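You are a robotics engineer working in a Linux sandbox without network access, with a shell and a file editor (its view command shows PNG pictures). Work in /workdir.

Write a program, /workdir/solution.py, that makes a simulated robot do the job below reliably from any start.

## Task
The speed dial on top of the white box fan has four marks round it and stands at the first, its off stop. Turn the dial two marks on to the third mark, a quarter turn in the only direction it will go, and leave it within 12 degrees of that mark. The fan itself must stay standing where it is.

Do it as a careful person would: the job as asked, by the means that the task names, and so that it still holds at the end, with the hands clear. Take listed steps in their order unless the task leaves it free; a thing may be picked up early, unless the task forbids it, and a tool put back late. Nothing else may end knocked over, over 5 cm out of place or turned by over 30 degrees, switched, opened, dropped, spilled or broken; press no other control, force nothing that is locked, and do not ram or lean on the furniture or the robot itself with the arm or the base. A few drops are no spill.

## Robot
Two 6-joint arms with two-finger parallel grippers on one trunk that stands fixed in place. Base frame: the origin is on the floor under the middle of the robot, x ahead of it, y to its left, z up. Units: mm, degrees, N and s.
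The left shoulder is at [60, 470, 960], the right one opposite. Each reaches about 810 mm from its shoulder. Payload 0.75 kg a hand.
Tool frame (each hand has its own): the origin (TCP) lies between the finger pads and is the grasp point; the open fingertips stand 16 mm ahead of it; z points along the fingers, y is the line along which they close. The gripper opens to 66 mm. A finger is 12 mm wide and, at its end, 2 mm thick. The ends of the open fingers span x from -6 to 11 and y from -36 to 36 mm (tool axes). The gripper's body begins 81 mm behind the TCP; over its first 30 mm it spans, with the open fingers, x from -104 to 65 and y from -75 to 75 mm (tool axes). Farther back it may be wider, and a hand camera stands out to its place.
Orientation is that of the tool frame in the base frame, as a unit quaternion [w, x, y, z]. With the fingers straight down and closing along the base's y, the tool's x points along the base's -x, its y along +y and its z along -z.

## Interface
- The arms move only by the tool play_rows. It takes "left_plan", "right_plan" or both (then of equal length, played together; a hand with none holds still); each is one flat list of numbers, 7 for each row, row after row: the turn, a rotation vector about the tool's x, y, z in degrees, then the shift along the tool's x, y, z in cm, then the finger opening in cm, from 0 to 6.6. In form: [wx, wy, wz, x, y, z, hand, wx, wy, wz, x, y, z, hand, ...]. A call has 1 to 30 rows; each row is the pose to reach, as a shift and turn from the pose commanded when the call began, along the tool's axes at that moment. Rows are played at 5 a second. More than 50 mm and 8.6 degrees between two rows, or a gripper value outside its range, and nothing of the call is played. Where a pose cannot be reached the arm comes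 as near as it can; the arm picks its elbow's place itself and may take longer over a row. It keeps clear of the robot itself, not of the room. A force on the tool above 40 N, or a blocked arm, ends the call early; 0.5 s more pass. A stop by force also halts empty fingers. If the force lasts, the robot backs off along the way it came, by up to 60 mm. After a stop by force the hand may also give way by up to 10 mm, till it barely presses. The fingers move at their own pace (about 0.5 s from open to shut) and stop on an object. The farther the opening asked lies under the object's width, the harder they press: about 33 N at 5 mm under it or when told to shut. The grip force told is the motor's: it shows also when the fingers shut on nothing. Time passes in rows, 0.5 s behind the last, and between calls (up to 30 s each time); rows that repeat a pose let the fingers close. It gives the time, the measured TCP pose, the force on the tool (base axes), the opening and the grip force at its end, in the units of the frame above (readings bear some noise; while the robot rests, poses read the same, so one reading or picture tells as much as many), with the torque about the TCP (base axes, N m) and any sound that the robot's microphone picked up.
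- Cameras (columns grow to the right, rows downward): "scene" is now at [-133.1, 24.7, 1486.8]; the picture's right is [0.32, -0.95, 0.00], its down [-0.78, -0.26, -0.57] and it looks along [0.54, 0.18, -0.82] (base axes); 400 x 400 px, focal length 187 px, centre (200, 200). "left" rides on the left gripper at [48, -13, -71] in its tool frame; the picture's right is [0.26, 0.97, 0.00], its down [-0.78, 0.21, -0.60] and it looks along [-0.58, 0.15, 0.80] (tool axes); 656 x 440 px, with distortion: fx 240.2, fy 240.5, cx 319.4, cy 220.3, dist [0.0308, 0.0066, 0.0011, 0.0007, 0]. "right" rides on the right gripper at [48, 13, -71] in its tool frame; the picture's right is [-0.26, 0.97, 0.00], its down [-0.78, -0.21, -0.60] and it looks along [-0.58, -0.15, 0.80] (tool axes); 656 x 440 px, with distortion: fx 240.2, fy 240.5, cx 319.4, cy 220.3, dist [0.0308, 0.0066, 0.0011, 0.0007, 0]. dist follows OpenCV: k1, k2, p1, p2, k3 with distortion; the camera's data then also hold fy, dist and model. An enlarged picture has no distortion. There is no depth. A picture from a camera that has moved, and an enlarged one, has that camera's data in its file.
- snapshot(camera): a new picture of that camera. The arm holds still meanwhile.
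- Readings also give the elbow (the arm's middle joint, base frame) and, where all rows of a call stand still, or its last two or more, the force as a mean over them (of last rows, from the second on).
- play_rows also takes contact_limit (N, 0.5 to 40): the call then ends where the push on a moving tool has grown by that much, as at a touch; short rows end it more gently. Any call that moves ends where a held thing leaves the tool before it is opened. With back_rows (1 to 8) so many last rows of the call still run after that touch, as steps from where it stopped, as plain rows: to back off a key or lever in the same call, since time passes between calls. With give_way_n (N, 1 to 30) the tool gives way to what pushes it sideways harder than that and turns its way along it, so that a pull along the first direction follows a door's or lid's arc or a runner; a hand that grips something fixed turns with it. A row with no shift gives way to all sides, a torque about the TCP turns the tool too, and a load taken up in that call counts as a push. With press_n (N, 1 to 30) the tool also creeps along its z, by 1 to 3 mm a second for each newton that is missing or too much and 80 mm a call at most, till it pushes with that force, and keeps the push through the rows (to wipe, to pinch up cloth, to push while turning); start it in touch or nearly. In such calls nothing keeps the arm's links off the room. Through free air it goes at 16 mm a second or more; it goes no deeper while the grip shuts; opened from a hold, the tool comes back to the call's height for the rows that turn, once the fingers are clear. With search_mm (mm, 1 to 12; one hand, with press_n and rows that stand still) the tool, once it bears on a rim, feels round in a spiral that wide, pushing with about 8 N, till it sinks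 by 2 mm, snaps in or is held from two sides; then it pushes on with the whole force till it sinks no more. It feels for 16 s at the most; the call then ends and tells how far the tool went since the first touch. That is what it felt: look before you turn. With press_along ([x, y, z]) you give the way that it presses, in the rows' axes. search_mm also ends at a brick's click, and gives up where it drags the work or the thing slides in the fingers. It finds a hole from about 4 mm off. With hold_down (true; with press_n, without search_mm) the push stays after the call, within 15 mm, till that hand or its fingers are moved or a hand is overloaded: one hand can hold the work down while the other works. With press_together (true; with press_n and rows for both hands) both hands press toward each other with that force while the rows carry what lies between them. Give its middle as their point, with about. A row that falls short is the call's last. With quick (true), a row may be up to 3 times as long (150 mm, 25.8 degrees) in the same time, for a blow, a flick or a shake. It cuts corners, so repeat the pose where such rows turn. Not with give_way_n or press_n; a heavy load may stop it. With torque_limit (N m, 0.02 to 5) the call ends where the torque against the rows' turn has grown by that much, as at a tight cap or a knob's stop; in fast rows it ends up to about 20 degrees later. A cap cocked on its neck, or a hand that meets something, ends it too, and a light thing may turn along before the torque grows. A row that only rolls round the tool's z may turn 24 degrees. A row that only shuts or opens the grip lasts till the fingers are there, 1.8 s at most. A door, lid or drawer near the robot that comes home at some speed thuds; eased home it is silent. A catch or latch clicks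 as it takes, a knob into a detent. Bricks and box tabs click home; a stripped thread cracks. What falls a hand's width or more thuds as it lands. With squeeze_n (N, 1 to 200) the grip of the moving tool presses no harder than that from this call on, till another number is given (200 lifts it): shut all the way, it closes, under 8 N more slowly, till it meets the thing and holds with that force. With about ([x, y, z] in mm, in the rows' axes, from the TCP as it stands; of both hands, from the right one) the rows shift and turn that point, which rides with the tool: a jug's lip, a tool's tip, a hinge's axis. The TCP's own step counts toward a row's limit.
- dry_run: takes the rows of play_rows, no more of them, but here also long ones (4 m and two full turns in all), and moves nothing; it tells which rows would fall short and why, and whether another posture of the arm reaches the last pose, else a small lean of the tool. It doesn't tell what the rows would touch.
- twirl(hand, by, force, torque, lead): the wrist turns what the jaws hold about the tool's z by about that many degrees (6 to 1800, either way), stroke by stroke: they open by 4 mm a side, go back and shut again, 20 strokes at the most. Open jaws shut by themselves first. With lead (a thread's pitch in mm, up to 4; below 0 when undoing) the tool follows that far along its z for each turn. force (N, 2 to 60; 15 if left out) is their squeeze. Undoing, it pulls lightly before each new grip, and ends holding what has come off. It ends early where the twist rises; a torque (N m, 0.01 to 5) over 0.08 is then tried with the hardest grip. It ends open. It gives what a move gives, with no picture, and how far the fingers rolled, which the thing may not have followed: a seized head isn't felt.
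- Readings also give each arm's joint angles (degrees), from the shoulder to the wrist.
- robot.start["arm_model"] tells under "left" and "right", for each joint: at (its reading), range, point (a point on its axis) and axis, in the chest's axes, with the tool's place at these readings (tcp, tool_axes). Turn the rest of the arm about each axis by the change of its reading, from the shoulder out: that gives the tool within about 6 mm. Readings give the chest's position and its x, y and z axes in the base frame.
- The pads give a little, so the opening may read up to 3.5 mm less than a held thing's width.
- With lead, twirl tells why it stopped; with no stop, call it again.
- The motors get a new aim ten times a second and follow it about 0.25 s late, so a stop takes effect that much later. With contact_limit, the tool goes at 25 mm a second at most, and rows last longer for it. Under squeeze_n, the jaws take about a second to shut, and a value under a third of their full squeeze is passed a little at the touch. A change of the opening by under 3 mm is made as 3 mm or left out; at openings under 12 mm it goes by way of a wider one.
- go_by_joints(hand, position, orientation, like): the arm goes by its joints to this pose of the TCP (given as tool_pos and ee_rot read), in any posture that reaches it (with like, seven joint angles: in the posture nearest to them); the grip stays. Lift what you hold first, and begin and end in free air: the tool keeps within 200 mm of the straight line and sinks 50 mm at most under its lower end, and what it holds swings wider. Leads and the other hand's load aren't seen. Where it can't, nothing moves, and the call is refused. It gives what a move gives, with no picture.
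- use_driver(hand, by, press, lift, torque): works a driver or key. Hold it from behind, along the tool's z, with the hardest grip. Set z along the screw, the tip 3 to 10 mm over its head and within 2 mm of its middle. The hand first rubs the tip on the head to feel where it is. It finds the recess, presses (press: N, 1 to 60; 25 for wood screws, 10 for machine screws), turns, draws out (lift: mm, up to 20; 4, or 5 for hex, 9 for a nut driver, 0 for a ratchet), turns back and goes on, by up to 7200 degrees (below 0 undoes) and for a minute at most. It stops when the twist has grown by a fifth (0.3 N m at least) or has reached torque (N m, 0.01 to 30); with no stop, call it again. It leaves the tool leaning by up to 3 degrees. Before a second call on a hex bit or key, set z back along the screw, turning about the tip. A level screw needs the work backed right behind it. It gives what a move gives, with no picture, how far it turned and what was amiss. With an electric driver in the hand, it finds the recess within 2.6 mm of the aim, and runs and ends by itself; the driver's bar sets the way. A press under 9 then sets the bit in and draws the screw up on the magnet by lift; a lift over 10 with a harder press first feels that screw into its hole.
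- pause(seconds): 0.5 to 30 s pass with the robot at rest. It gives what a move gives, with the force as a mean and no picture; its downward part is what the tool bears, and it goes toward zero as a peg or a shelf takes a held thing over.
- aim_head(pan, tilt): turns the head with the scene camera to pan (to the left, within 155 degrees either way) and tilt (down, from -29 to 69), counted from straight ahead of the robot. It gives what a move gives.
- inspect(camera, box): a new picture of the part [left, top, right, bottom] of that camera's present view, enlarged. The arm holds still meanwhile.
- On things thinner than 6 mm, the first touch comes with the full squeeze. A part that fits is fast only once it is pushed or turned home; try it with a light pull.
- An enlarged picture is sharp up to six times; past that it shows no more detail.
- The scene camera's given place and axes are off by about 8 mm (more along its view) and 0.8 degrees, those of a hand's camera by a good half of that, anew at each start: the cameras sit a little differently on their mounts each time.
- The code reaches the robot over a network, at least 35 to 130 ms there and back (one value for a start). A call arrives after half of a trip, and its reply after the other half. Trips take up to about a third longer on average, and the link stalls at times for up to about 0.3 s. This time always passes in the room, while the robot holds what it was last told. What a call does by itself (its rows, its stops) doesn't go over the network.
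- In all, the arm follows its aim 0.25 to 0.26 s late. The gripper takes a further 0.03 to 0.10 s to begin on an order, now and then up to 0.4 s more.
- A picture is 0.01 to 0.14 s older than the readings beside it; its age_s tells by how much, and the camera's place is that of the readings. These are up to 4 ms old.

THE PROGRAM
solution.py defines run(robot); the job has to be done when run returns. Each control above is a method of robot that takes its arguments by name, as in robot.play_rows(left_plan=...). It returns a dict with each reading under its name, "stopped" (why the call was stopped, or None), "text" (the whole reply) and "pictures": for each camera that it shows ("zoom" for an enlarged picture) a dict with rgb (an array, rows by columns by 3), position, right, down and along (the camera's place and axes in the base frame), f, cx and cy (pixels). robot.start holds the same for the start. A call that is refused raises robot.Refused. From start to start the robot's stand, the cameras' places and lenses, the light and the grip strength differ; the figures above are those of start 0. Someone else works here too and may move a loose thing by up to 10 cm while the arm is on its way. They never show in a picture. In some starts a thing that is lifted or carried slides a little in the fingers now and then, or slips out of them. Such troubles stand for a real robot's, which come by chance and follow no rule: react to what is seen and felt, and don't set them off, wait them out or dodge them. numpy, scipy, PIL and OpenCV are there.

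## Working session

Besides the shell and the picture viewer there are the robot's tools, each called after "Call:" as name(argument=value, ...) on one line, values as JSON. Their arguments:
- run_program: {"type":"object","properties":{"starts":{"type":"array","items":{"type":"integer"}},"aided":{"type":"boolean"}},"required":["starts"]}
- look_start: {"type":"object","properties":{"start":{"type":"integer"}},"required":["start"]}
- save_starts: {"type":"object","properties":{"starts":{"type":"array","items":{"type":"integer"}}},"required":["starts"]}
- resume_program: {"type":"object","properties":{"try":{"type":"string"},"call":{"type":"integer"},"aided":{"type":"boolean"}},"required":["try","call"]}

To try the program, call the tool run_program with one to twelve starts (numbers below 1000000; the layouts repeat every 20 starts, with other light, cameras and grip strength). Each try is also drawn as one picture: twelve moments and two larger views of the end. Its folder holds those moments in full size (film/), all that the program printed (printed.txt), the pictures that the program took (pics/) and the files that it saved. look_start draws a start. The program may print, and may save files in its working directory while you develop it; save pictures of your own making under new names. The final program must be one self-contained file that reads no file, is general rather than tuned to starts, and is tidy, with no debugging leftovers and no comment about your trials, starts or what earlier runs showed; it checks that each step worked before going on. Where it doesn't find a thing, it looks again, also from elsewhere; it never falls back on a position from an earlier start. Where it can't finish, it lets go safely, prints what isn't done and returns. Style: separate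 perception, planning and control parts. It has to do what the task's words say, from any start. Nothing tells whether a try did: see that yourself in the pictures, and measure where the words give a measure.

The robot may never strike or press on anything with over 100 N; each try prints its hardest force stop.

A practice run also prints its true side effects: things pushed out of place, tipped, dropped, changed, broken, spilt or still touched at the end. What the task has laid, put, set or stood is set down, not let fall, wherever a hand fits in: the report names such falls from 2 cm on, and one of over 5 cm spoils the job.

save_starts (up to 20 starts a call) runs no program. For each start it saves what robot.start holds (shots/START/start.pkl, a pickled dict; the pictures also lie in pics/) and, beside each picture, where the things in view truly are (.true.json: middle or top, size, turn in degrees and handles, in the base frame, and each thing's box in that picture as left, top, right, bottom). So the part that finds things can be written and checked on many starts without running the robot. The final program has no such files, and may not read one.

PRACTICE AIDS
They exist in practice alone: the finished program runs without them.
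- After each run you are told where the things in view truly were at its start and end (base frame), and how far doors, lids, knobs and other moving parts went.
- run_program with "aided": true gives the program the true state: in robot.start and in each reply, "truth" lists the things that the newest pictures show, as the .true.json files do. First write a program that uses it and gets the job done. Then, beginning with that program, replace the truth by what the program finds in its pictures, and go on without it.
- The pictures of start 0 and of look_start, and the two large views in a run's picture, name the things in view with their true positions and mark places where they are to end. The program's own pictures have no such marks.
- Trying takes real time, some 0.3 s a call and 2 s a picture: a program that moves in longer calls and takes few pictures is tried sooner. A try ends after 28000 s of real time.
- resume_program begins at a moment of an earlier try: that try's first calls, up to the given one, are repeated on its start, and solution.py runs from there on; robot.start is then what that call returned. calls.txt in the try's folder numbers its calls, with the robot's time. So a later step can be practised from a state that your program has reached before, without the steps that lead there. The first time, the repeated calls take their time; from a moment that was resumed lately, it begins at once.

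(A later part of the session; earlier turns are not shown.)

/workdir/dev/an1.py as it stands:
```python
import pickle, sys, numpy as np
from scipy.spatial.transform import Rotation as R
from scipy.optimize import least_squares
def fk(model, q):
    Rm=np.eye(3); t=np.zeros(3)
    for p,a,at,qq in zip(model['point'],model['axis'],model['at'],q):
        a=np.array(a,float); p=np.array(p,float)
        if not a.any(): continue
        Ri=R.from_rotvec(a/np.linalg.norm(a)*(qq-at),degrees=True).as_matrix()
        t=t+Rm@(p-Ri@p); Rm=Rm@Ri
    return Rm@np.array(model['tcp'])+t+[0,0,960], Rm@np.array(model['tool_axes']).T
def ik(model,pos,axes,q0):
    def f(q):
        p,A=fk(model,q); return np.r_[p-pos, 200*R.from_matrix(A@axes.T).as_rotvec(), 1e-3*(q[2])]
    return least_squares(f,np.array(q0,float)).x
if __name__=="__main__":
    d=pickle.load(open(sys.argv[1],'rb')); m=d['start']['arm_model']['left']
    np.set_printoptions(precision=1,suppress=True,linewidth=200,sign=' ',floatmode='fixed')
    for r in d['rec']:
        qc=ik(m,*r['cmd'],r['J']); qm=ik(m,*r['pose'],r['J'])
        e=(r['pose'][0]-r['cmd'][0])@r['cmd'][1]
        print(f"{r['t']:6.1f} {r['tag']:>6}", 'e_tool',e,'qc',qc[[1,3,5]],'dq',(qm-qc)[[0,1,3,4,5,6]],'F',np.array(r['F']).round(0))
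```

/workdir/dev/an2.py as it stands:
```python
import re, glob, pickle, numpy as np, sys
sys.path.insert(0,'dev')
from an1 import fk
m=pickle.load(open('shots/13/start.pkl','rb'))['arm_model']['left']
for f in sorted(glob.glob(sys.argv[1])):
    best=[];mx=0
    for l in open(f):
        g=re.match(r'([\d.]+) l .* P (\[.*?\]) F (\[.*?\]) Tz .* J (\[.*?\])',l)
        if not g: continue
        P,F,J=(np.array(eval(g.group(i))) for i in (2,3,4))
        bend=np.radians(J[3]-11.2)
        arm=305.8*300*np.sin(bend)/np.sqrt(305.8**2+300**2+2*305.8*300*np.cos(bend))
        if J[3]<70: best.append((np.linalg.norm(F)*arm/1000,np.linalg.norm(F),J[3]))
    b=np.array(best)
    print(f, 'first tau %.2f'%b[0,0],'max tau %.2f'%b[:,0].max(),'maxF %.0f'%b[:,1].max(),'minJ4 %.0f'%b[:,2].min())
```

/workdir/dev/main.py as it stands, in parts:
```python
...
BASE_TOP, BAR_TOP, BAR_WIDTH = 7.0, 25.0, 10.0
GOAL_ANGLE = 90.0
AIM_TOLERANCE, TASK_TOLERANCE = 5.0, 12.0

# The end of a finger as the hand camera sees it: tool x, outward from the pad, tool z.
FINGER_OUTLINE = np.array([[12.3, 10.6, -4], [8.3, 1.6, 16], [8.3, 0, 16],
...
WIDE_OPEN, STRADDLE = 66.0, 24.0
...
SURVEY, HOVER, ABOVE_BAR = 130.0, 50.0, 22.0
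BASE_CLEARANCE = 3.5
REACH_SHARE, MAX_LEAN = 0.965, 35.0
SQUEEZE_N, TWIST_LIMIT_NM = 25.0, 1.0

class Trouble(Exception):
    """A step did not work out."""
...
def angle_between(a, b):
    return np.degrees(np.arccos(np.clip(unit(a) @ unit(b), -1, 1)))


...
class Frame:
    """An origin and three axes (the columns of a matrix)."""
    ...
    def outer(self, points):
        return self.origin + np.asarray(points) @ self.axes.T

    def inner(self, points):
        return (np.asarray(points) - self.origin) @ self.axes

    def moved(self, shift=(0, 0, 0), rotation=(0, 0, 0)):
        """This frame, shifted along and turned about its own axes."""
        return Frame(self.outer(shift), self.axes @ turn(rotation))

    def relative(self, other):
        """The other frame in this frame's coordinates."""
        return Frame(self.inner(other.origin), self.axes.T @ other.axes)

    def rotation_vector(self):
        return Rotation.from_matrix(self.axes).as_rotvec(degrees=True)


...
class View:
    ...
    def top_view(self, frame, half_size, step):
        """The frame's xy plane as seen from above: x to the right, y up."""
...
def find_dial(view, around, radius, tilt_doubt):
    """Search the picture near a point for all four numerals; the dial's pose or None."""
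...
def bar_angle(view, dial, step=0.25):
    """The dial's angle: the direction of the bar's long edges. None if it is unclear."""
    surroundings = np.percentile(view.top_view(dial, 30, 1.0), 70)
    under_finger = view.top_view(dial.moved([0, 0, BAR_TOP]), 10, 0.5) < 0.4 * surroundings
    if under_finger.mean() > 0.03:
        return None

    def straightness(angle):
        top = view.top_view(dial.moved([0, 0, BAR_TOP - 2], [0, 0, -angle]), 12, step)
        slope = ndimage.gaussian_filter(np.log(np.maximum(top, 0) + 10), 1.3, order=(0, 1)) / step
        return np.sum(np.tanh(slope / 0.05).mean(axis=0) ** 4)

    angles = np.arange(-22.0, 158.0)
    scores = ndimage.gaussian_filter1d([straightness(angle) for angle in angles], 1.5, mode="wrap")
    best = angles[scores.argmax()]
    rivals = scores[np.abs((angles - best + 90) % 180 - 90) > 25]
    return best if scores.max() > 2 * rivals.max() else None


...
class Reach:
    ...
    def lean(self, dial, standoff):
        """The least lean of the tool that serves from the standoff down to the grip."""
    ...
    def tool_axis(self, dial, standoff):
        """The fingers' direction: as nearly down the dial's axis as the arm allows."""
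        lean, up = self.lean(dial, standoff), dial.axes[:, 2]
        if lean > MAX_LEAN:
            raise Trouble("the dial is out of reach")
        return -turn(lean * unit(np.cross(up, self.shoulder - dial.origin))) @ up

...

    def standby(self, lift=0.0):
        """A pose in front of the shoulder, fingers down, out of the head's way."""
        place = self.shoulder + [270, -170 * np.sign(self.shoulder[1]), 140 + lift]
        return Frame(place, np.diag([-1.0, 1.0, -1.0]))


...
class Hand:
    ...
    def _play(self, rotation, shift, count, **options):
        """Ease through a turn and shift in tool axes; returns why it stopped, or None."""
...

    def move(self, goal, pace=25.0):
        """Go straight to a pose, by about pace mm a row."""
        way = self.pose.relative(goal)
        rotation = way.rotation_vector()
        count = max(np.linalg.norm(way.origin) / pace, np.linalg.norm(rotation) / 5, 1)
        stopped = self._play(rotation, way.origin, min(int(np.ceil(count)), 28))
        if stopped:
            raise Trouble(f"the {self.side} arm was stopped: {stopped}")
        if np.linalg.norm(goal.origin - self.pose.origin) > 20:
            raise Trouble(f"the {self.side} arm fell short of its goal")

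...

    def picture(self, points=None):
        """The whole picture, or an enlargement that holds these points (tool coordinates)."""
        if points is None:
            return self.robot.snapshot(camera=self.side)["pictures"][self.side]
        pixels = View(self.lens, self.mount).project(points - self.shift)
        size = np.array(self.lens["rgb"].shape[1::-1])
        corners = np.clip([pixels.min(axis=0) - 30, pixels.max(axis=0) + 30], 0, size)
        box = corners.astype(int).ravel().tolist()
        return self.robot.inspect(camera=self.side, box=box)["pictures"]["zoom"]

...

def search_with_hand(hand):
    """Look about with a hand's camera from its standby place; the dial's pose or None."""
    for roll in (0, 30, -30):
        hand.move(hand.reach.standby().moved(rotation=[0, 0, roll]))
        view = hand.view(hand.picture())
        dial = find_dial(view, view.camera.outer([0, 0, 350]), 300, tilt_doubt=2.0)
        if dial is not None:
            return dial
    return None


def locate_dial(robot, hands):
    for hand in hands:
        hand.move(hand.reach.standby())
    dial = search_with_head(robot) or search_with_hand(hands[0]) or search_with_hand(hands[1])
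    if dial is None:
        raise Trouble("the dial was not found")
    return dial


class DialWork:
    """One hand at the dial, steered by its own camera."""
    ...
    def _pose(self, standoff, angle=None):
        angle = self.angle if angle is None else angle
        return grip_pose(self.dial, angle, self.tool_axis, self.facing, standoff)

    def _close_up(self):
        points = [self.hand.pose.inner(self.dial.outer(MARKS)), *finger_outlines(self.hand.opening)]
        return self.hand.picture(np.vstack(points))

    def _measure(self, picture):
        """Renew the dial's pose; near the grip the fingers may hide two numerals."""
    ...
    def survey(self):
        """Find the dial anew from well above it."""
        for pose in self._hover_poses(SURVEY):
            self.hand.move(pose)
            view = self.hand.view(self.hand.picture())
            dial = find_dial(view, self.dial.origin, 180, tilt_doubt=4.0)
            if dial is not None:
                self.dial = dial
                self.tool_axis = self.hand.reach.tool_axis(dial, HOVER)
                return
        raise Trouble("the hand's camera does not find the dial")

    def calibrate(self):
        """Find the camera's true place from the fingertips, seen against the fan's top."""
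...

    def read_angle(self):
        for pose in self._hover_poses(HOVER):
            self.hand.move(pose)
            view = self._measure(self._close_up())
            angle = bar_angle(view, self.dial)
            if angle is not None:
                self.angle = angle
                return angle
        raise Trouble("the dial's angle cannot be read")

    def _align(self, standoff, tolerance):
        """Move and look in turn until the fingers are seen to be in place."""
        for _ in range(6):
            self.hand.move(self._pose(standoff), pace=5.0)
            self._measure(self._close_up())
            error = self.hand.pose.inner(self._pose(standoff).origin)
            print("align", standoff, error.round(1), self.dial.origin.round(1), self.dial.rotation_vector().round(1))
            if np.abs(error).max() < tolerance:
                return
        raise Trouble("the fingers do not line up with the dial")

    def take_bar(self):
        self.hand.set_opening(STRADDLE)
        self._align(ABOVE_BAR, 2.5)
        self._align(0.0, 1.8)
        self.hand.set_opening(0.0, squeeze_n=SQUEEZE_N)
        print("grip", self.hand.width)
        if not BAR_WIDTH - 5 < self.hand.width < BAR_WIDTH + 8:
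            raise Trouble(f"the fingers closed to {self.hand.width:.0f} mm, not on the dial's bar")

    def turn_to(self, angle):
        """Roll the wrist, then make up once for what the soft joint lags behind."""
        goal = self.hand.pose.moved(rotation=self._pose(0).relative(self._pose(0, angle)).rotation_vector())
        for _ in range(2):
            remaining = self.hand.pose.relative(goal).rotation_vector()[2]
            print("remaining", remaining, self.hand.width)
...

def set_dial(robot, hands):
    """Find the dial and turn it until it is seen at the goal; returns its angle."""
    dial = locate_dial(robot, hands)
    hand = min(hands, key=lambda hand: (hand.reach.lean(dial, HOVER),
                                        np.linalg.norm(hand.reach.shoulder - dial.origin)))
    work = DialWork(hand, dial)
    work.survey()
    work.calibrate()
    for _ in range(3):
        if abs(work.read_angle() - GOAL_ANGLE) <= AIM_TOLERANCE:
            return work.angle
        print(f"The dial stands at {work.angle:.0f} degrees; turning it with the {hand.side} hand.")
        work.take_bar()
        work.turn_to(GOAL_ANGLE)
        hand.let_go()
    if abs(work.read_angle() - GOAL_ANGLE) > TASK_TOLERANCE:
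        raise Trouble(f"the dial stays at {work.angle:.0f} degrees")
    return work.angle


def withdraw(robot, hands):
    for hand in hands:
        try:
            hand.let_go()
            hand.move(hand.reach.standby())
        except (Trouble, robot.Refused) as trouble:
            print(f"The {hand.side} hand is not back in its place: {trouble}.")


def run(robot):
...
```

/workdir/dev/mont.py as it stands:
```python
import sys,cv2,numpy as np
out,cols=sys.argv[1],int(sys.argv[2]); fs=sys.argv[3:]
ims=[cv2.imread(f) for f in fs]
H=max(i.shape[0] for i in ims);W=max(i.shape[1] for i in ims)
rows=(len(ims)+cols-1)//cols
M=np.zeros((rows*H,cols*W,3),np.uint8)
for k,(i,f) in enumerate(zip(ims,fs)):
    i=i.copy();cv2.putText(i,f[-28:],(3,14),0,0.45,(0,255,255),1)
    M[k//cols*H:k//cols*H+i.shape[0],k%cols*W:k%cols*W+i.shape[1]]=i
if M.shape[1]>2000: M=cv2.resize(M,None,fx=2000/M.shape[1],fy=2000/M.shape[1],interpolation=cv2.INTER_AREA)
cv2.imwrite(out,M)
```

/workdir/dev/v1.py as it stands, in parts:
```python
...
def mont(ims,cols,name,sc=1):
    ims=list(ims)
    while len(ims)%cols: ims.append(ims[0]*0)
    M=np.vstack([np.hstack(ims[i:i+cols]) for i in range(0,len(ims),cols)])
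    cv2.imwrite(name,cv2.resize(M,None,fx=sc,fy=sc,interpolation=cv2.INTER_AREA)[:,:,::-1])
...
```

View /tmp/m.png

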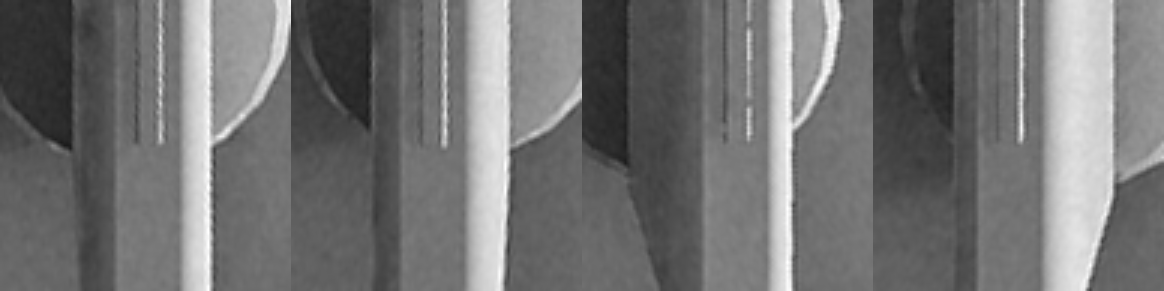

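```bash
cd /workdir; cp dev/main.py dev/main_v1.py; python - <<'E'
s=open('dev/main.py').read()
def rep(a,b):
    global s
    assert s.count(a)==1,(s.count(a),a)
    s=s.replace(a,b)
rep('''BASE_CLEARANCE = 3.5
REACH_SHARE, MAX_LEAN = 0.965, 35.0
''','''BASE_CLEARANCE = 3.0
# Friction in the soft shoulder swallows less than this much of a vertical reversal.
SLACK = 30.0
REACH_SHARE, MAX_LEAN = 0.95, 35.0
''')
rep('''    def relative(self, other):
''','''    def raised(self, height):
        return Frame(self.origin + [0, 0, height], self.axes)

    def relative(self, other):
''')
rep('''    surroundings = np.percentile(view.top_view(dial, 30, 1.0), 70)
    under_finger = view.top_view(dial.moved([0, 0, BAR_TOP]), 10, 0.5) < 0.4 * surroundings
    if under_finger.mean() > 0.03:
        return None

''','')
rep('''    def standby(self, lift=0.0):''','''    def standby(self):''')
rep('''140 + lift]''','''140]''')
a=s.index('    def move(self, goal, pace=25.0):'); b=s.index('    def picture(self, points=None):')
s=s[:a]+'''    def _travel(self, goal, pace):
        way = self.pose.relative(goal)
        rotation = way.rotation_vector()
        count = max(np.linalg.norm(way.origin) / pace, np.linalg.norm(rotation) / 5, 2)
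        return self._play(rotation, way.origin, min(int(np.ceil(count)), 28))

    def move(self, goal, pace=25.0):
        """Go straight to a pose, by about pace mm a row.

        Joint friction alone can set off the force stop, so a stop is given two more goes.
        """
        if all(self._travel(goal, pace) for _ in range(3)):
            raise Trouble(f"the {self.side} arm keeps being stopped")
        if np.linalg.norm(goal.origin - self.pose.origin) > 1.3 * SLACK:
            raise Trouble(f"the {self.side} arm fell short of its goal")

    def lower_to(self, goal):
        """Come slowly down on a pose, so that the shoulder always ends at one side of its slack."""
        self.move(goal.raised(SLACK), pace=10.0)
        self._travel(self.pose.raised(-SLACK), pace=4.0)

    def roll_to(self, goal):
        """Roll about the fingers' direction, stroke by stroke as long as that gains ground."""
        left_before = np.inf
        while True:
            left = self.pose.relative(goal).rotation_vector()[2]
            print("remaining", left, self.width)
            if abs(left) < 1.5 or abs(left) > left_before - 3:
                return left
            self._play([0, 0, left], [0, 0, 0], int(abs(left) / 5) + 1, torque_limit=TWIST_LIMIT_NM)
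            left_before = abs(left)

    def set_opening(self, opening, **options):
        self.opening = opening
        self._play([0, 0, 0], [0, 0, 0], 1, **options)

    def let_go(self):
        """Free the bar, if held, lift the fingers clear of it and open them wide."""
        if self.opening < STRADDLE:
            self.set_opening(STRADDLE)
        if self.opening < WIDE_OPEN:
            self.move(self.pose.raised(2 * SLACK), pace=8.0)
            self.set_opening(WIDE_OPEN)

'''+s[b:]
rep('''            self.hand.move(pose)
            picture = self._close_up()''','''            self.hand.lower_to(pose)
            picture = self._close_up()''')
rep('''            self.hand.move(pose)
            view = self._measure(self._close_up())
            angle = bar_angle(view, self.dial)
            if angle is not None:''','''            self.hand.lower_to(pose)
            view = self._measure(self._close_up())
            angle = bar_angle(view, self.dial)
            between_fingers = abs(self._error(HOVER)[1]) < WIDE_OPEN / 4
            if angle is not None and between_fingers:''')
rep('''    def _close_up(self):''','''    def _error(self, standoff):
        """The way, in tool axes, that is left to the pose at this standoff."""
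        return self.hand.pose.inner(self._pose(standoff).origin)

    def _close_up(self):''')
a=s.index('    def _align(self'); b=s.index('def set_dial(')
s=s[:a]+'''    def _align(self, standoff, tolerance):
        """Move and look in turn until the fingers are seen to be in place."""
        for _ in range(6):
            self.hand.lower_to(self._pose(standoff))
            self._measure(self._close_up())
            print("align", standoff, self._error(standoff).round(1))
            if np.all(np.abs(self._error(standoff)) < tolerance):
                return
        raise Trouble("the fingers do not line up with the dial")

    def take_bar(self):
        self.hand.set_opening(STRADDLE)
        self._align(ABOVE_BAR, tolerance=(3.0, 3.0, 5.0))
        self._align(0.0, tolerance=(2.0, 2.0, 2.5))
        self.hand.set_opening(0.0, squeeze_n=SQUEEZE_N)
        if not BAR_WIDTH - 5 < self.hand.width < BAR_WIDTH + 8:
            raise Trouble(f"the fingers closed to {self.hand.width:.0f} mm, not on the dial's bar")

    def turn_to(self, angle):
        """Turn the held bar to a dial angle, as far as the wrist's readings can tell."""
        roll = self._pose(0).relative(self._pose(0, angle)).rotation_vector()
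        self.angle = angle - self.hand.roll_to(self.hand.pose.moved(rotation=roll))


'''+s[b:]
open('dev/main.py','w').write(s)
E
cat dev/main.py dev/wrap.py > solution.py; python -c "import solution"
```

```text
(no output)
```

Call:
run_program(starts=[13,15,22,18,25,0], aided=true)

```text
start 13: the program ran to its end; ended at 60 s after 32 calls; force stops 0; side effects: none; picture: runs/008_start13/film.png
truly, at the start (base frame, mm): fan speed dial middle [515.0, 16.0, 848.0], turned to 0.0 degrees (shut 0.0, open 135.0)
truly, at the end (base frame, mm): fan speed dial middle [515.0, 16.0, 848.0], turned to 90.1 degrees (shut 0.0, open 135.0)
truly, parts that move: fan speed dial turns from 0 (shut) to 135 (open) degrees: 0 at the start, 0 to 90.1 on the way, 90.1 at the end; fan rotor turns from 0 (shut) to 360 (open) degrees: 0 at the start, 0 to 71716.5 on the way, 71716.5 at the end
The dial stands at 1 degrees; turning it with the left hand.
align 22.0 [-0.7  3.2  4.5]
align 22.0 [-0.1 -0.3 -1.6]
align 0.0 [-0.3  0.8  1.1]
remaining 88.33354033172499 14.2
remaining -0.28972051649483 10.9
Done: the dial stands at 90 degrees, at the third mark.

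start 15: the program ran to its end; ended at 56 s after 32 calls; force stops 0; side effects: none; picture: runs/008_start15/film.png
truly, at the start (base frame, mm): fan speed dial middle [515.0, 116.0, 848.0], turned to 0.0 degrees (shut 0.0, open 135.0)
truly, at the end (base frame, mm): fan speed dial middle [515.0, 116.0, 848.0], turned to 89.5 degrees (shut 0.0, open 135.0)
truly, parts that move: fan speed dial turns from 0 (shut) to 135 (open) degrees: 0 at the start, 0 to 89.5 on the way, 89.5 at the end; fan rotor turns from 0 (shut) to 360 (open) degrees: 0 at the start, 0 to 60246.6 on the way, 60246.6 at the end
The dial stands at 0 degrees; turning it with the left hand.
align 22.0 [0.5 1.6 6.1]
align 22.0 [ 0.5  0.3 -1.5]
align 0.0 [0.9 0.1 0.1]
remaining 90.05170379491678 11.5
remaining 0.6132853171608883 10.8
Done: the dial stands at 90 degrees, at the third mark.

start 22: the program ran to its end; ended at 57 s after 32 calls; force stops 0; side effects: none; picture: runs/008_start22/film.png
truly, at the start (base frame, mm): fan speed dial middle [565.0, 67.0, 848.0], turned to 0.0 degrees (shut 0.0, open 135.0)
truly, at the end (base frame, mm): fan speed dial middle [565.0, 66.0, 848.0], turned to 89.7 degrees (shut 0.0, open 135.0)
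truly, parts that move: fan speed dial turns from 0 (shut) to 135 (open) degrees: 0 at the start, 0 to 89.7 on the way, 89.7 at the end; fan rotor turns from 0 (shut) to 360 (open) degrees: 0 at the start, 0 to 65918.1 on the way, 65918.1 at the end
The dial stands at 0 degrees; turning it with the left hand.
align 22.0 [-1.3  1.   2. ]
align 0.0 [-1.3 -2.1 -0.1]
align 0.0 [-0.5  1.9  0.2]
remaining 90.46298733514408 14.9
remaining 0.8202743846929677 11.1
Done: the dial stands at 90 degrees, at the third mark.

start 18: the program ran to its end; ended at 51 s after 29 calls; force stops 0; side effects: none; picture: runs/008_start18/film.png
truly, at the start (base frame, mm): fan speed dial middle [515.0, 16.0, 848.0], turned to 0.0 degrees (shut 0.0, open 135.0)
truly, at the end (base frame, mm): fan speed dial middle [515.0, 16.0, 848.0], turned to 90.1 degrees (shut 0.0, open 135.0)
truly, parts that move: fan speed dial turns from 0 (shut) to 135 (open) degrees: 0 at the start, 0 to 90.2 on the way, 90.1 at the end; fan rotor turns from 0 (shut) to 360 (open) degrees: 0 at the start, 0 to 64678.6 on the way, 64678.6 at the end
The dial stands at 1 degrees; turning it with the left hand.
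align 22.0 [0.8 1.9 3.3]
align 0.0 [ 0.1 -1.4  0.4]
remaining 88.44968626348336 14.5
remaining -0.3386584127880111 10.9
Done: the dial stands at 90 degrees, at the third mark.

start 25: the program ran to its end; ended at 55 s after 32 calls; force stops 0; side effects: none; picture: runs/008_start25/film.png
truly, at the start (base frame, mm): fan speed dial middle [565.0, 67.0, 848.0], turned to 0.0 degrees (shut 0.0, open 135.0)
truly, at the end (base frame, mm): fan speed dial middle [565.0, 66.0, 848.0], turned to 89.6 degrees (shut 0.0, open 135.0)
truly, parts that move: fan speed dial turns from 0 (shut) to 135 (open) degrees: 0 at the start, 0 to 89.6 on the way, 89.6 at the end; fan rotor turns from 0 (shut) to 360 (open) degrees: 0 at the start, 0 to 59211.2 on the way, 59211.2 at the end
The dial stands at 0 degrees; turning it with the left hand.
align 22.0 [-0.1  3.5  7.8]
align 22.0 [-1.   0.5  0.6]
align 0.0 [-1.1 -0.9 -0.2]
remaining 90.0777117338769 15.0
remaining 0.555297171702422 10.8
Done: the dial stands at 90 degrees, at the third mark.

start 0: the program ran to its end; ended at 51 s after 29 calls; force stops 0; side effects: none; picture: runs/008_start0/film.png
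truly, at the start (base frame, mm): fan speed dial middle [515.0, 116.0, 848.0], turned to 0.0 degrees (shut 0.0, open 135.0)
truly, at the end (base frame, mm): fan speed dial middle [515.0, 116.0, 848.0], turned to 89.7 degrees (shut 0.0, open 135.0)
truly, parts that move: fan speed dial turns from 0 (shut) to 135 (open) degrees: 0 at the start, 0 to 89.7 on the way, 89.7 at the end; fan rotor turns from 0 (shut) to 360 (open) degrees: 0 at the start, 0 to 61242.2 on the way, 61242.2 at the end
The dial stands at 0 degrees; turning it with the left hand.
align 22.0 [1.5 1.1 2.3]
align 0.0 [ 0.4  0.4 -0.6]
remaining 90.01258901975585 11.6
remaining 0.31090307477707646 10.9
Done: the dial stands at 90 degrees, at the third mark.
```

```bash
cd /workdir; python dev/an2.py 'runs/008_start*/log.txt'; grep -v "^    " runs/008_start13/log.txt | cut -c1-260; python - <<'E'
import glob,subprocess
fs=[]
for s in (13,22,15):
    z=sorted(glob.glob(f'runs/008_start{s}/pics/*zoom.png')); fs+= [z[1],z[-2],z[-1]]
subprocess.run(['python','dev/mont.py','/tmp/m.png','3',*fs])
E
```

```text
runs/008_start0/log.txt first tau 2.71 max tau 2.89 maxF 31 minJ4 42
runs/008_start13/log.txt first tau 3.07 max tau 3.07 maxF 33 minJ4 39
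runs/008_start15/log.txt first tau 2.53 max tau 2.84 maxF 35 minJ4 40
runs/008_start18/log.txt first tau 2.82 max tau 2.91 maxF 35 minJ4 38
runs/008_start22/log.txt first tau 2.45 max tau 2.63 maxF 31 minJ4 35
runs/008_start25/log.txt first tau 2.91 max tau 3.20 maxF 36 minJ4 38
2.6 l 10 [0.6, -0.5, 0.0, 0.7, 171.3, -77.3, 66.0] {} P [332.1, 297.6, 1096.9] F [12.6, -9.7, 5.8] Tz 0.01 w 66.0 J [32.2, -6.5, 0.0, 90.4, 0.3, 96.5, 32.0] []
5.3 r 10 [-0.5, -0.5, 0.0, 3.5, -181.6, -54.4, 66.0] {} P [332.8, -297.9, 1096.6] F [11.5, 8.4, 6.1] Tz -0.06 w 66.0 J [32.1, -6.4, 0.0, 90.3, 0.2, 96.6, 32.3] []
10.5 l 15 [19.6, -7.6, -49.5, -151.7, -247.3, 119.0, 66.0] {} P [480.3, 55.2, 982.6] F [-18.6, 18.7, -6.7] Tz -0.04 w 66.0 J [44.6, 35.2, 0.0, 54.9, -0.1, 69.7, 94.4] []
12.9 l 7 [-1.0, 0.7, -0.7, 1.5, -13.4, 45.4, 66.0] {} P [499.3, 32.4, 945.9] F [-22.3, 21.6, -6.1] Tz 0.01 w 66.0 J [44.7, 44.6, 0.0, 45.0, 0.7, 70.8, 94.8] []
15.5 l 10 [0.0, 0.0, 0.0, -1.2, 10.0, 28.3, 66.0] {} P [501.7, 30.3, 919.2] F [5.8, -7.2, 5.2] Tz 0.01 w 66.0 J [44.7, 45.5, 0.0, 48.5, 0.7, 66.0, 94.7] []
17.6 l 5 [-0.2, 0.1, -0.2, -0.5, -6.2, -24.4, 66.0] {} P [497.9, 34.2, 927.3] F [-12.2, 11.3, -7.3] Tz -0.03 w 66.0 J [44.7, 45.5, 0.0, 46.6, 0.7, 69.7, 95.1] []
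20.3 l 10 [0.0, 0.0, 0.0, -1.1, 9.4, 28.5, 66.0] {} P [501.0, 32.8, 912.1] F [-6.5, 5.3, 1.3] Tz 0.03 w 66.0 J [44.4, 45.5, 0.0, 49.7, 1.1, 65.3, 94.8] []
22.1 l 3 [0.0, 0.0, 0.0, 0.0, 0.0, 0.0, 24.0] {} P [501.3, 33.6, 911.1] F [9.0, -7.7, 6.3] Tz -0.03 w 24.4 J [44.4, 45.5, 0.0, 49.9, 0.9, 65.3, 94.8] []
23.5 l 4 [0.5, 0.1, 1.1, 1.9, -11.0, -3.0, 24.0] {} P [506.0, 28.2, 916.5] F [-21.7, 22.4, -4.3] Tz 0.04 w 24.4 J [44.4, 47.3, 0.0, 45.6, 1.1, 67.4, 94.1] []
26.2 l 10 [0.0, 0.0, 0.0, -1.2, 10.1, 28.2, 24.0] {} P [508.7, 25.7, 892.6] F [4.9, -3.8, 6.8] Tz 0.02 w 24.4 J [44.4, 48.5, 0.0, 48.0, 1.1, 63.2, 94.0] []
28.1 l 5 [-0.5, -0.2, 0.3, 0.6, -7.2, -23.6, 24.0] {} P [505.2, 29.3, 900.0] F [-14.9, 14.5, -6.0] Tz 0.03 w 24.4 J [44.4, 48.5, 0.0, 46.2, 1.0, 66.9, 93.8] []
30.7 l 10 [0.0, 0.0, 0.0, -1.1, 9.4, 28.5, 24.0] {} P [508.1, 26.7, 885.8] F [-2.2, 1.5, 4.3] Tz 0.05 w 24.4 J [44.4, 49.0, 0.0, 48.4, 1.0, 62.9, 93.6] []
32.4 l 4 [0.0, -0.0, -0.1, 1.0, -10.4, -7.8, 24.0] {} P [511.6, 23.2, 892.4] F [-23.7, 23.4, -3.1] Tz -0.01 w 24.4 J [44.4, 50.7, 0.0, 43.7, 1.0, 66.1, 93.6] []
35.1 l 10 [0.0, 0.0, 0.0, -1.2, 9.9, 28.3, 24.0] {} P [513.8, 21.6, 868.0] F [4.1, -5.2, 5.1] Tz -0.01 w 24.4 J [44.4, 51.9, 0.0, 46.2, 1.0, 61.9, 93.6] []
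36.7 l 3 [0.0, 0.0, 0.0, 0.0, 0.0, 0.0, 0.0] {'squeeze_n': 25.0} P [513.3, 22.1, 867.2] F [-5.3, 4.8, 6.9] Tz 0.04 w 14.2 J [44.4, 51.9, 0.0, 46.3, 1.0, 62.0, 93.6] []
41.4 l 20 [0.0, 0.0, 88.3, 0.0, 0.0, 0.0, 0.0] {'torque_limit': 1.0} P [512.9, 22.4, 868.5] F [-19.4, 18.3, 2.2] Tz 0.04 w 10.9 J [44.5, 51.8, 0.0, 46.2, 0.7, 62.4, 5.2] ['heard: click, click']
43.7 l 3 [0.0, 0.0, 0.0, 0.0, 0.0, 0.0, 24.0] {} P [512.4, 22.0, 868.7] F [-6.6, 6.9, -1.0] Tz 0.0 w 23.8 J [44.5, 51.8, 0.0, 46.1, 0.7, 62.5, 5.0] []
46.4 l 10 [0.0, 0.0, 0.0, -20.0, -2.4, -56.5, 24.0] {} P [510.3, 23.2, 906.0] F [-12.2, 11.1, -6.4] Tz -0.03 w 23.8 J [44.5, 51.8, 0.0, 38.8, 0.8, 71.4, 5.5] []
49.2 l 3 [0.0, 0.0, 0.0, 0.0, 0.0, 0.0, 66.0] {} P [510.7, 23.5, 906.3] F [-3.6, 3.2, -0.9] Tz 0.03 w 65.3 J [44.5, 51.8, 0.0, 38.7, 0.7, 71.5, 5.5] []
51.1 l 6 [0.1, -1.8, -0.0, 1.4, 1.4, -39.7, 66.0] {} P [503.1, 32.0, 937.9] F [22.4, -21.7, 0.8] Tz 0.03 w 65.3 J [44.4, 46.3, 0.0, 43.3, 0.8, 71.4, 5.4] []
53.8 l 10 [0.0, 0.0, 0.0, 9.7, 1.3, 28.4, 66.0] {} P [504.0, 32.9, 914.1] F [19.7, -20.1, 2.7] Tz 0.01 w 65.3 J [44.3, 46.1, 0.0, 48.2, 0.8, 66.2, 5.2] []
58.2 l 17 [-9.1, 17.6, -38.5, 224.0, 87.9, -279.6, 66.0] {} P [328.1, 300.9, 1101.7] F [11.7, -8.0, 6.2] Tz -0.03 w 65.3 J [31.9, -8.5, 0.0, 91.7, 0.5, 95.5, 31.6] []
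59.6 r 4 [-0.1, -0.5, -0.2, 2.8, -2.3, -3.5, 66.0] {} P [330.0, -301.4, 1100.1] F [10.6, 8.4, 5.1] Tz -0.06 w 66.0 J [31.8, -7.4, 0.0, 90.7, 0.3, 96.7, 31.7] []
```

View /tmp/m.png

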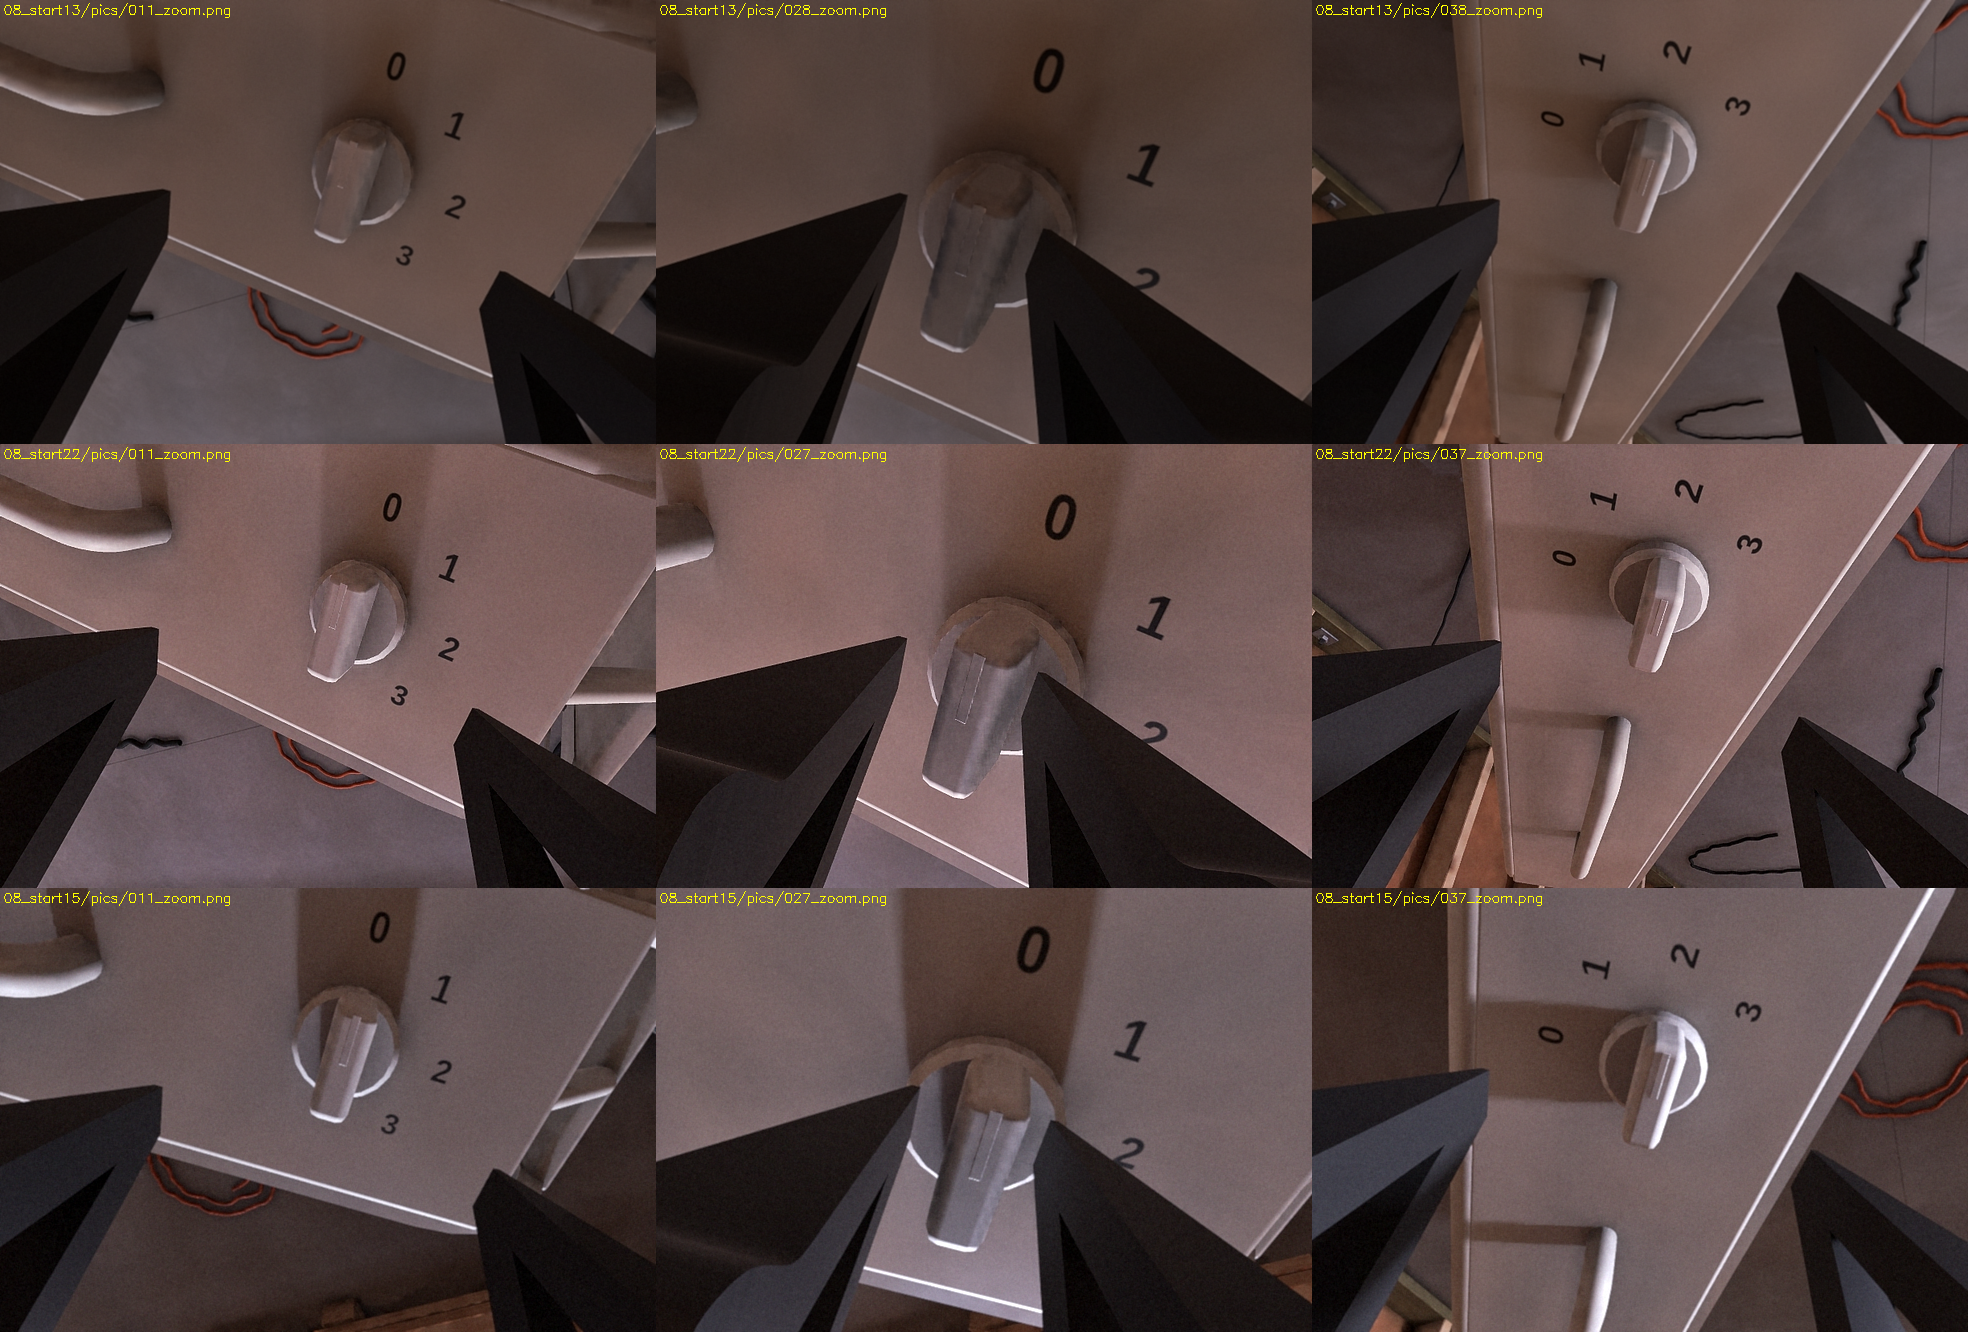

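```bash
cd /workdir; python - <<'E'
s=open('dev/main.py').read()
def rep(a,b):
    global s
    assert s.count(a)==1,(s.count(a),a)
    s=s.replace(a,b)
rep('''    def _travel(self, goal, pace):
        way = self.pose.relative(goal)
''','''    def _travel(self, start, goal, pace):
        way = start.relative(goal)
''')
rep("all(self._travel(goal, pace) for _ in range(3))","all(self._travel(self.pose, goal, pace) for _ in range(3))")
rep('''        self.move(goal.raised(SLACK), pace=10.0)
        self._travel(self.pose.raised(-SLACK), pace=4.0)
''','''        above = goal.raised(SLACK)
        self.move(above, pace=10.0)
        self._travel(above, goal, pace=4.0)
''')
rep('''    def picture(self, points=None):''','''    def park(self):
        self.let_go()
        self.move(self.reach.standby())

    def picture(self, points=None):''')
rep('''    for hand in hands:
        hand.move(hand.reach.standby())
    dial''','''    for hand in hands:
        hand.park()
    dial''')
rep('''            hand.let_go()
            hand.move(hand.reach.standby())
''','''            hand.park()
''')
a=s.index('def set_dial('); b=s.index('def withdraw(')
s=s[:a]+'''def set_dial(robot, hands):
    """Find the dial and turn it until it is seen at the goal; returns its angle."""
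    dial = locate_dial(robot, hands)
    hand = min(hands, key=lambda hand: (hand.reach.lean(dial, HOVER),
                                        np.linalg.norm(hand.reach.shoulder - dial.origin)))
    work = DialWork(hand, dial)
    work.survey()
    work.calibrate()
    work.read_angle()
    for _ in range(3):
        if abs(work.angle - GOAL_ANGLE) <= AIM_TOLERANCE:
            break
        print(f"The dial stands at {work.angle:.0f} degrees; turning it with the {hand.side} hand.")
        work.take_bar()
        place = work.dial.origin
        work.turn_to(GOAL_ANGLE)
        hand.let_go()
        work.read_angle()
        drift = np.linalg.norm(work.dial.origin - place)
        if drift > DRIFT_TOLERANCE:
            print(f"Warning: the fan has shifted by about {drift:.0f} mm.")
    if abs(work.angle - GOAL_ANGLE) > TASK_TOLERANCE:
        raise Trouble(f"the dial stays at {work.angle:.0f} degrees")
    return work.angle


'''+s[b:]
rep("AIM_TOLERANCE, TASK_TOLERANCE = 5.0, 12.0\n","AIM_TOLERANCE, TASK_TOLERANCE = 5.0, 12.0\nDRIFT_TOLERANCE = 15.0\n")
rep('''        if angle is not None and between_fingers:
                self.angle = angle
                return angle
''','''        if angle is not None and between_fingers:
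                self.angle = angle
                return
''')
rep('''    def read_angle(self):
''','''    def read_angle(self):
        """Read the bar's angle against the numerals, with the fingers wide open above it."""
''')
open('dev/main.py','w').write(s)
E
cat > dev/fault1.py <<'E'


# fault injection: head blind, first estimate 95 mm off, first turn overshoots
search_with_head = lambda robot: None
_locate = locate_dial
def locate_dial(robot, hands):
    d = _locate(robot, hands)
    print("hand search found", d.origin.round(0), d.rotation_vector().round(0))
    a = (robot.start["left_tool_pos"][0] * 37) % 360
    off = 95 * np.array([np.cos(np.radians(a)), np.sin(np.radians(a)), 0])
    print("offset", off.round(0))
    return Frame(d.origin + off, d.axes)
_turn = DialWork.turn_to
_n = [0]
def _turn_to(self, angle):
    _n[0] += 1
    _turn(self, angle + (28 if _n[0] == 1 else 0))
DialWork.turn_to = _turn_to
E
cat dev/main.py dev/fault1.py dev/wrap.py > solution.py; python -c "import solution"
```

```text
(no output)
```

Call:
run_program(starts=[3,4,5,7], aided=true)

```text
start 3: the program ran to its end; ended at 94 s after 54 calls; force stops 0; side effects: none; picture: runs/009_start3/film.png
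truly, at the start (base frame, mm): fan speed dial middle [515.0, 116.0, 848.0], turned to 0.0 degrees (shut 0.0, open 135.0)
truly, at the end (base frame, mm): fan speed dial middle [515.0, 117.0, 848.0], turned to 90.1 degrees (shut 0.0, open 135.0)
truly, parts that move: fan speed dial turns from 0 (shut) to 135 (open) degrees: 0 at the start, 0 to 117.2 on the way, 90.1 at the end; fan rotor turns from 0 (shut) to 360 (open) degrees: 0 at the start, 0 to 235409 on the way, 235409 at the end
hand search found [544. 136. 828.] [ -1.  -5. 142.]
offset [ 28. -91.   0.]
The dial stands at 0 degrees; turning it with the left hand.
align 22.0 [1.3 1.3 6.5]
align 22.0 [1.3 0.  1. ]
align 0.0 [1.5 1.7 1.1]
remaining 118.14090008938483 11.5
remaining 0.8320071140366543 11.1
The dial stands at 117 degrees; turning it with the left hand.
align 22.0 [ 4.3 -3.2 19.7]
align 22.0 [ 0.5 -2.3  4.2]
align 0.0 [-0.6 -1.8 -1.1]
remaining -27.052928488521754 11.1
remaining -0.39502879779410843 10.9
Done: the dial stands at 90 degrees, at the third mark.

start 4: the program ran to its end; ended at 51 s after 32 calls; force stops 0; side effects: none; picture: runs/009_start4/film.png
truly, at the start (base frame, mm): fan speed dial middle [515.0, 16.0, 848.0], turned to 0.0 degrees (shut 0.0, open 135.0)
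truly, at the end (base frame, mm): fan speed dial middle [515.0, 16.0, 848.0], turned to 0.0 degrees (shut 0.0, open 135.0)
truly, parts that move: fan speed dial turns from 0 (shut) to 135 (open) degrees: 0 at the start, 0 to 0 on the way, 0 at the end
hand search found [515.  17. 821.] [ -1.  -6. 139.]
offset [ 93. -19.   0.]
Backing off: the dial is out of reach.
hand search found [515.  17. 821.] [ -1.  -5. 138.]
offset [ 93. -19.   0.]
Backing off: the dial is out of reach.
Backing off: the dial was not found.
Not done: the dial was not seen to stand at the third mark.

start 5: the program ran to its end; ended at 131 s after 75 calls; force stops 0; side effects: none; picture: runs/009_start5/film.png
truly, at the start (base frame, mm): fan speed dial middle [565.0, 66.0, 848.0], turned to 0.0 degrees (shut 0.0, open 135.0)
truly, at the end (base frame, mm): fan speed dial middle [565.0, 66.0, 848.0], turned to 90.2 degrees (shut 0.0, open 135.0)
truly, parts that move: fan speed dial turns from 0 (shut) to 135 (open) degrees: 0 at the start, 0 to 122.1 on the way, 90.2 at the end; fan rotor turns from 0 (shut) to 360 (open) degrees: 0 at the start, 0 to 267173 on the way, 267173 at the end
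Backing off: the dial was not found.
hand search found [550.  58. 836.] [  1.   3. 141.]
offset [ 8. 95.  0.]
The dial stands at 1 degrees; turning it with the left hand.
align 22.0 [-1.2  1.4  1.6]
align 0.0 [-1.6 -1.1 -2.1]
remaining 118.95761929638307 15.5
remaining 1.6176082773502667 12.7
remaining 0.04503050435838928 12.8
The dial stands at 121 degrees; turning it with the left hand.
align 22.0 [ 9.2 -6.5 19.7]
align 22.0 [-1.1  2.5 -3.4]
align 0.0 [ 0.9  2.2 -1.3]
align 0.0 [0.3 1.2 0.4]
remaining -32.83190049283752 13.1
remaining -0.3535303288006225 10.8
Done: the dial stands at 90 degrees, at the third mark.

start 7: the program ran to its end; ended at 82 s after 48 calls; force stops 0; side effects: none; picture: runs/009_start7/film.png
truly, at the start (base frame, mm): 
truly, at the end (base frame, mm): fan speed dial middle [515.0, 16.0, 848.0], turned to 0.0 degrees (shut 0.0, open 135.0)
truly, parts that move: fan speed dial turns from 0 (shut) to 135 (open) degrees: 0 at the start, 0 to 0 on the way, 0 at the end
Backing off: the dial was not found.
Backing off: the dial was not found.
Backing off: the dial was not found.
Not done: the dial was not seen to stand at the third mark.
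```

```bash
cd /workdir; python - <<'E'
s=open('dev/main.py').read()
def rep(a,b):
    global s
    assert s.count(a)==1,(s.count(a),a)
    s=s.replace(a,b)
a=s.index('def search_with_hand('); b=s.index('def locate_dial(')
s=s[:a]+'''def search_with_hand(hand):
    """Look about with a hand's camera from its standby place; the dial's pose or None."""
    inward = np.sign(hand.reach.shoulder[1])
    beyond_fingers = np.array(list(product((-150, -450), (-150, 150), (260,))))
    for roll in (45, 20, 70, -5):
        hand.move(hand.reach.standby().moved(rotation=[0, 0, inward * roll]))
        view = hand.view(hand.picture(beyond_fingers))
        dial = find_dial(view, hand.pose.outer(beyond_fingers.mean(axis=0)), 280, tilt_doubt=2.0)
        if dial is not None:
            return dial
    hand.park()
    return None


'''+s[b:]
rep('''        if lean > MAX_LEAN:
            raise Trouble("the dial is out of reach")
        return -turn''','''        return -turn''')
rep('''    def take_bar(self):
''','''    def take_bar(self):
        """Lower the half-open fingers over the bar, checking by sight, and close them."""
        if angle_between(-self.tool_axis, self.dial.axes[:, 2]) > MAX_LEAN:
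            raise Trouble("the dial is too far away for a sound grip")
''')
open('dev/main.py','w').write(s)
E
cat dev/main.py dev/fault1.py dev/wrap.py > solution.py; python -c "import solution"
```

```text
(no output)
```

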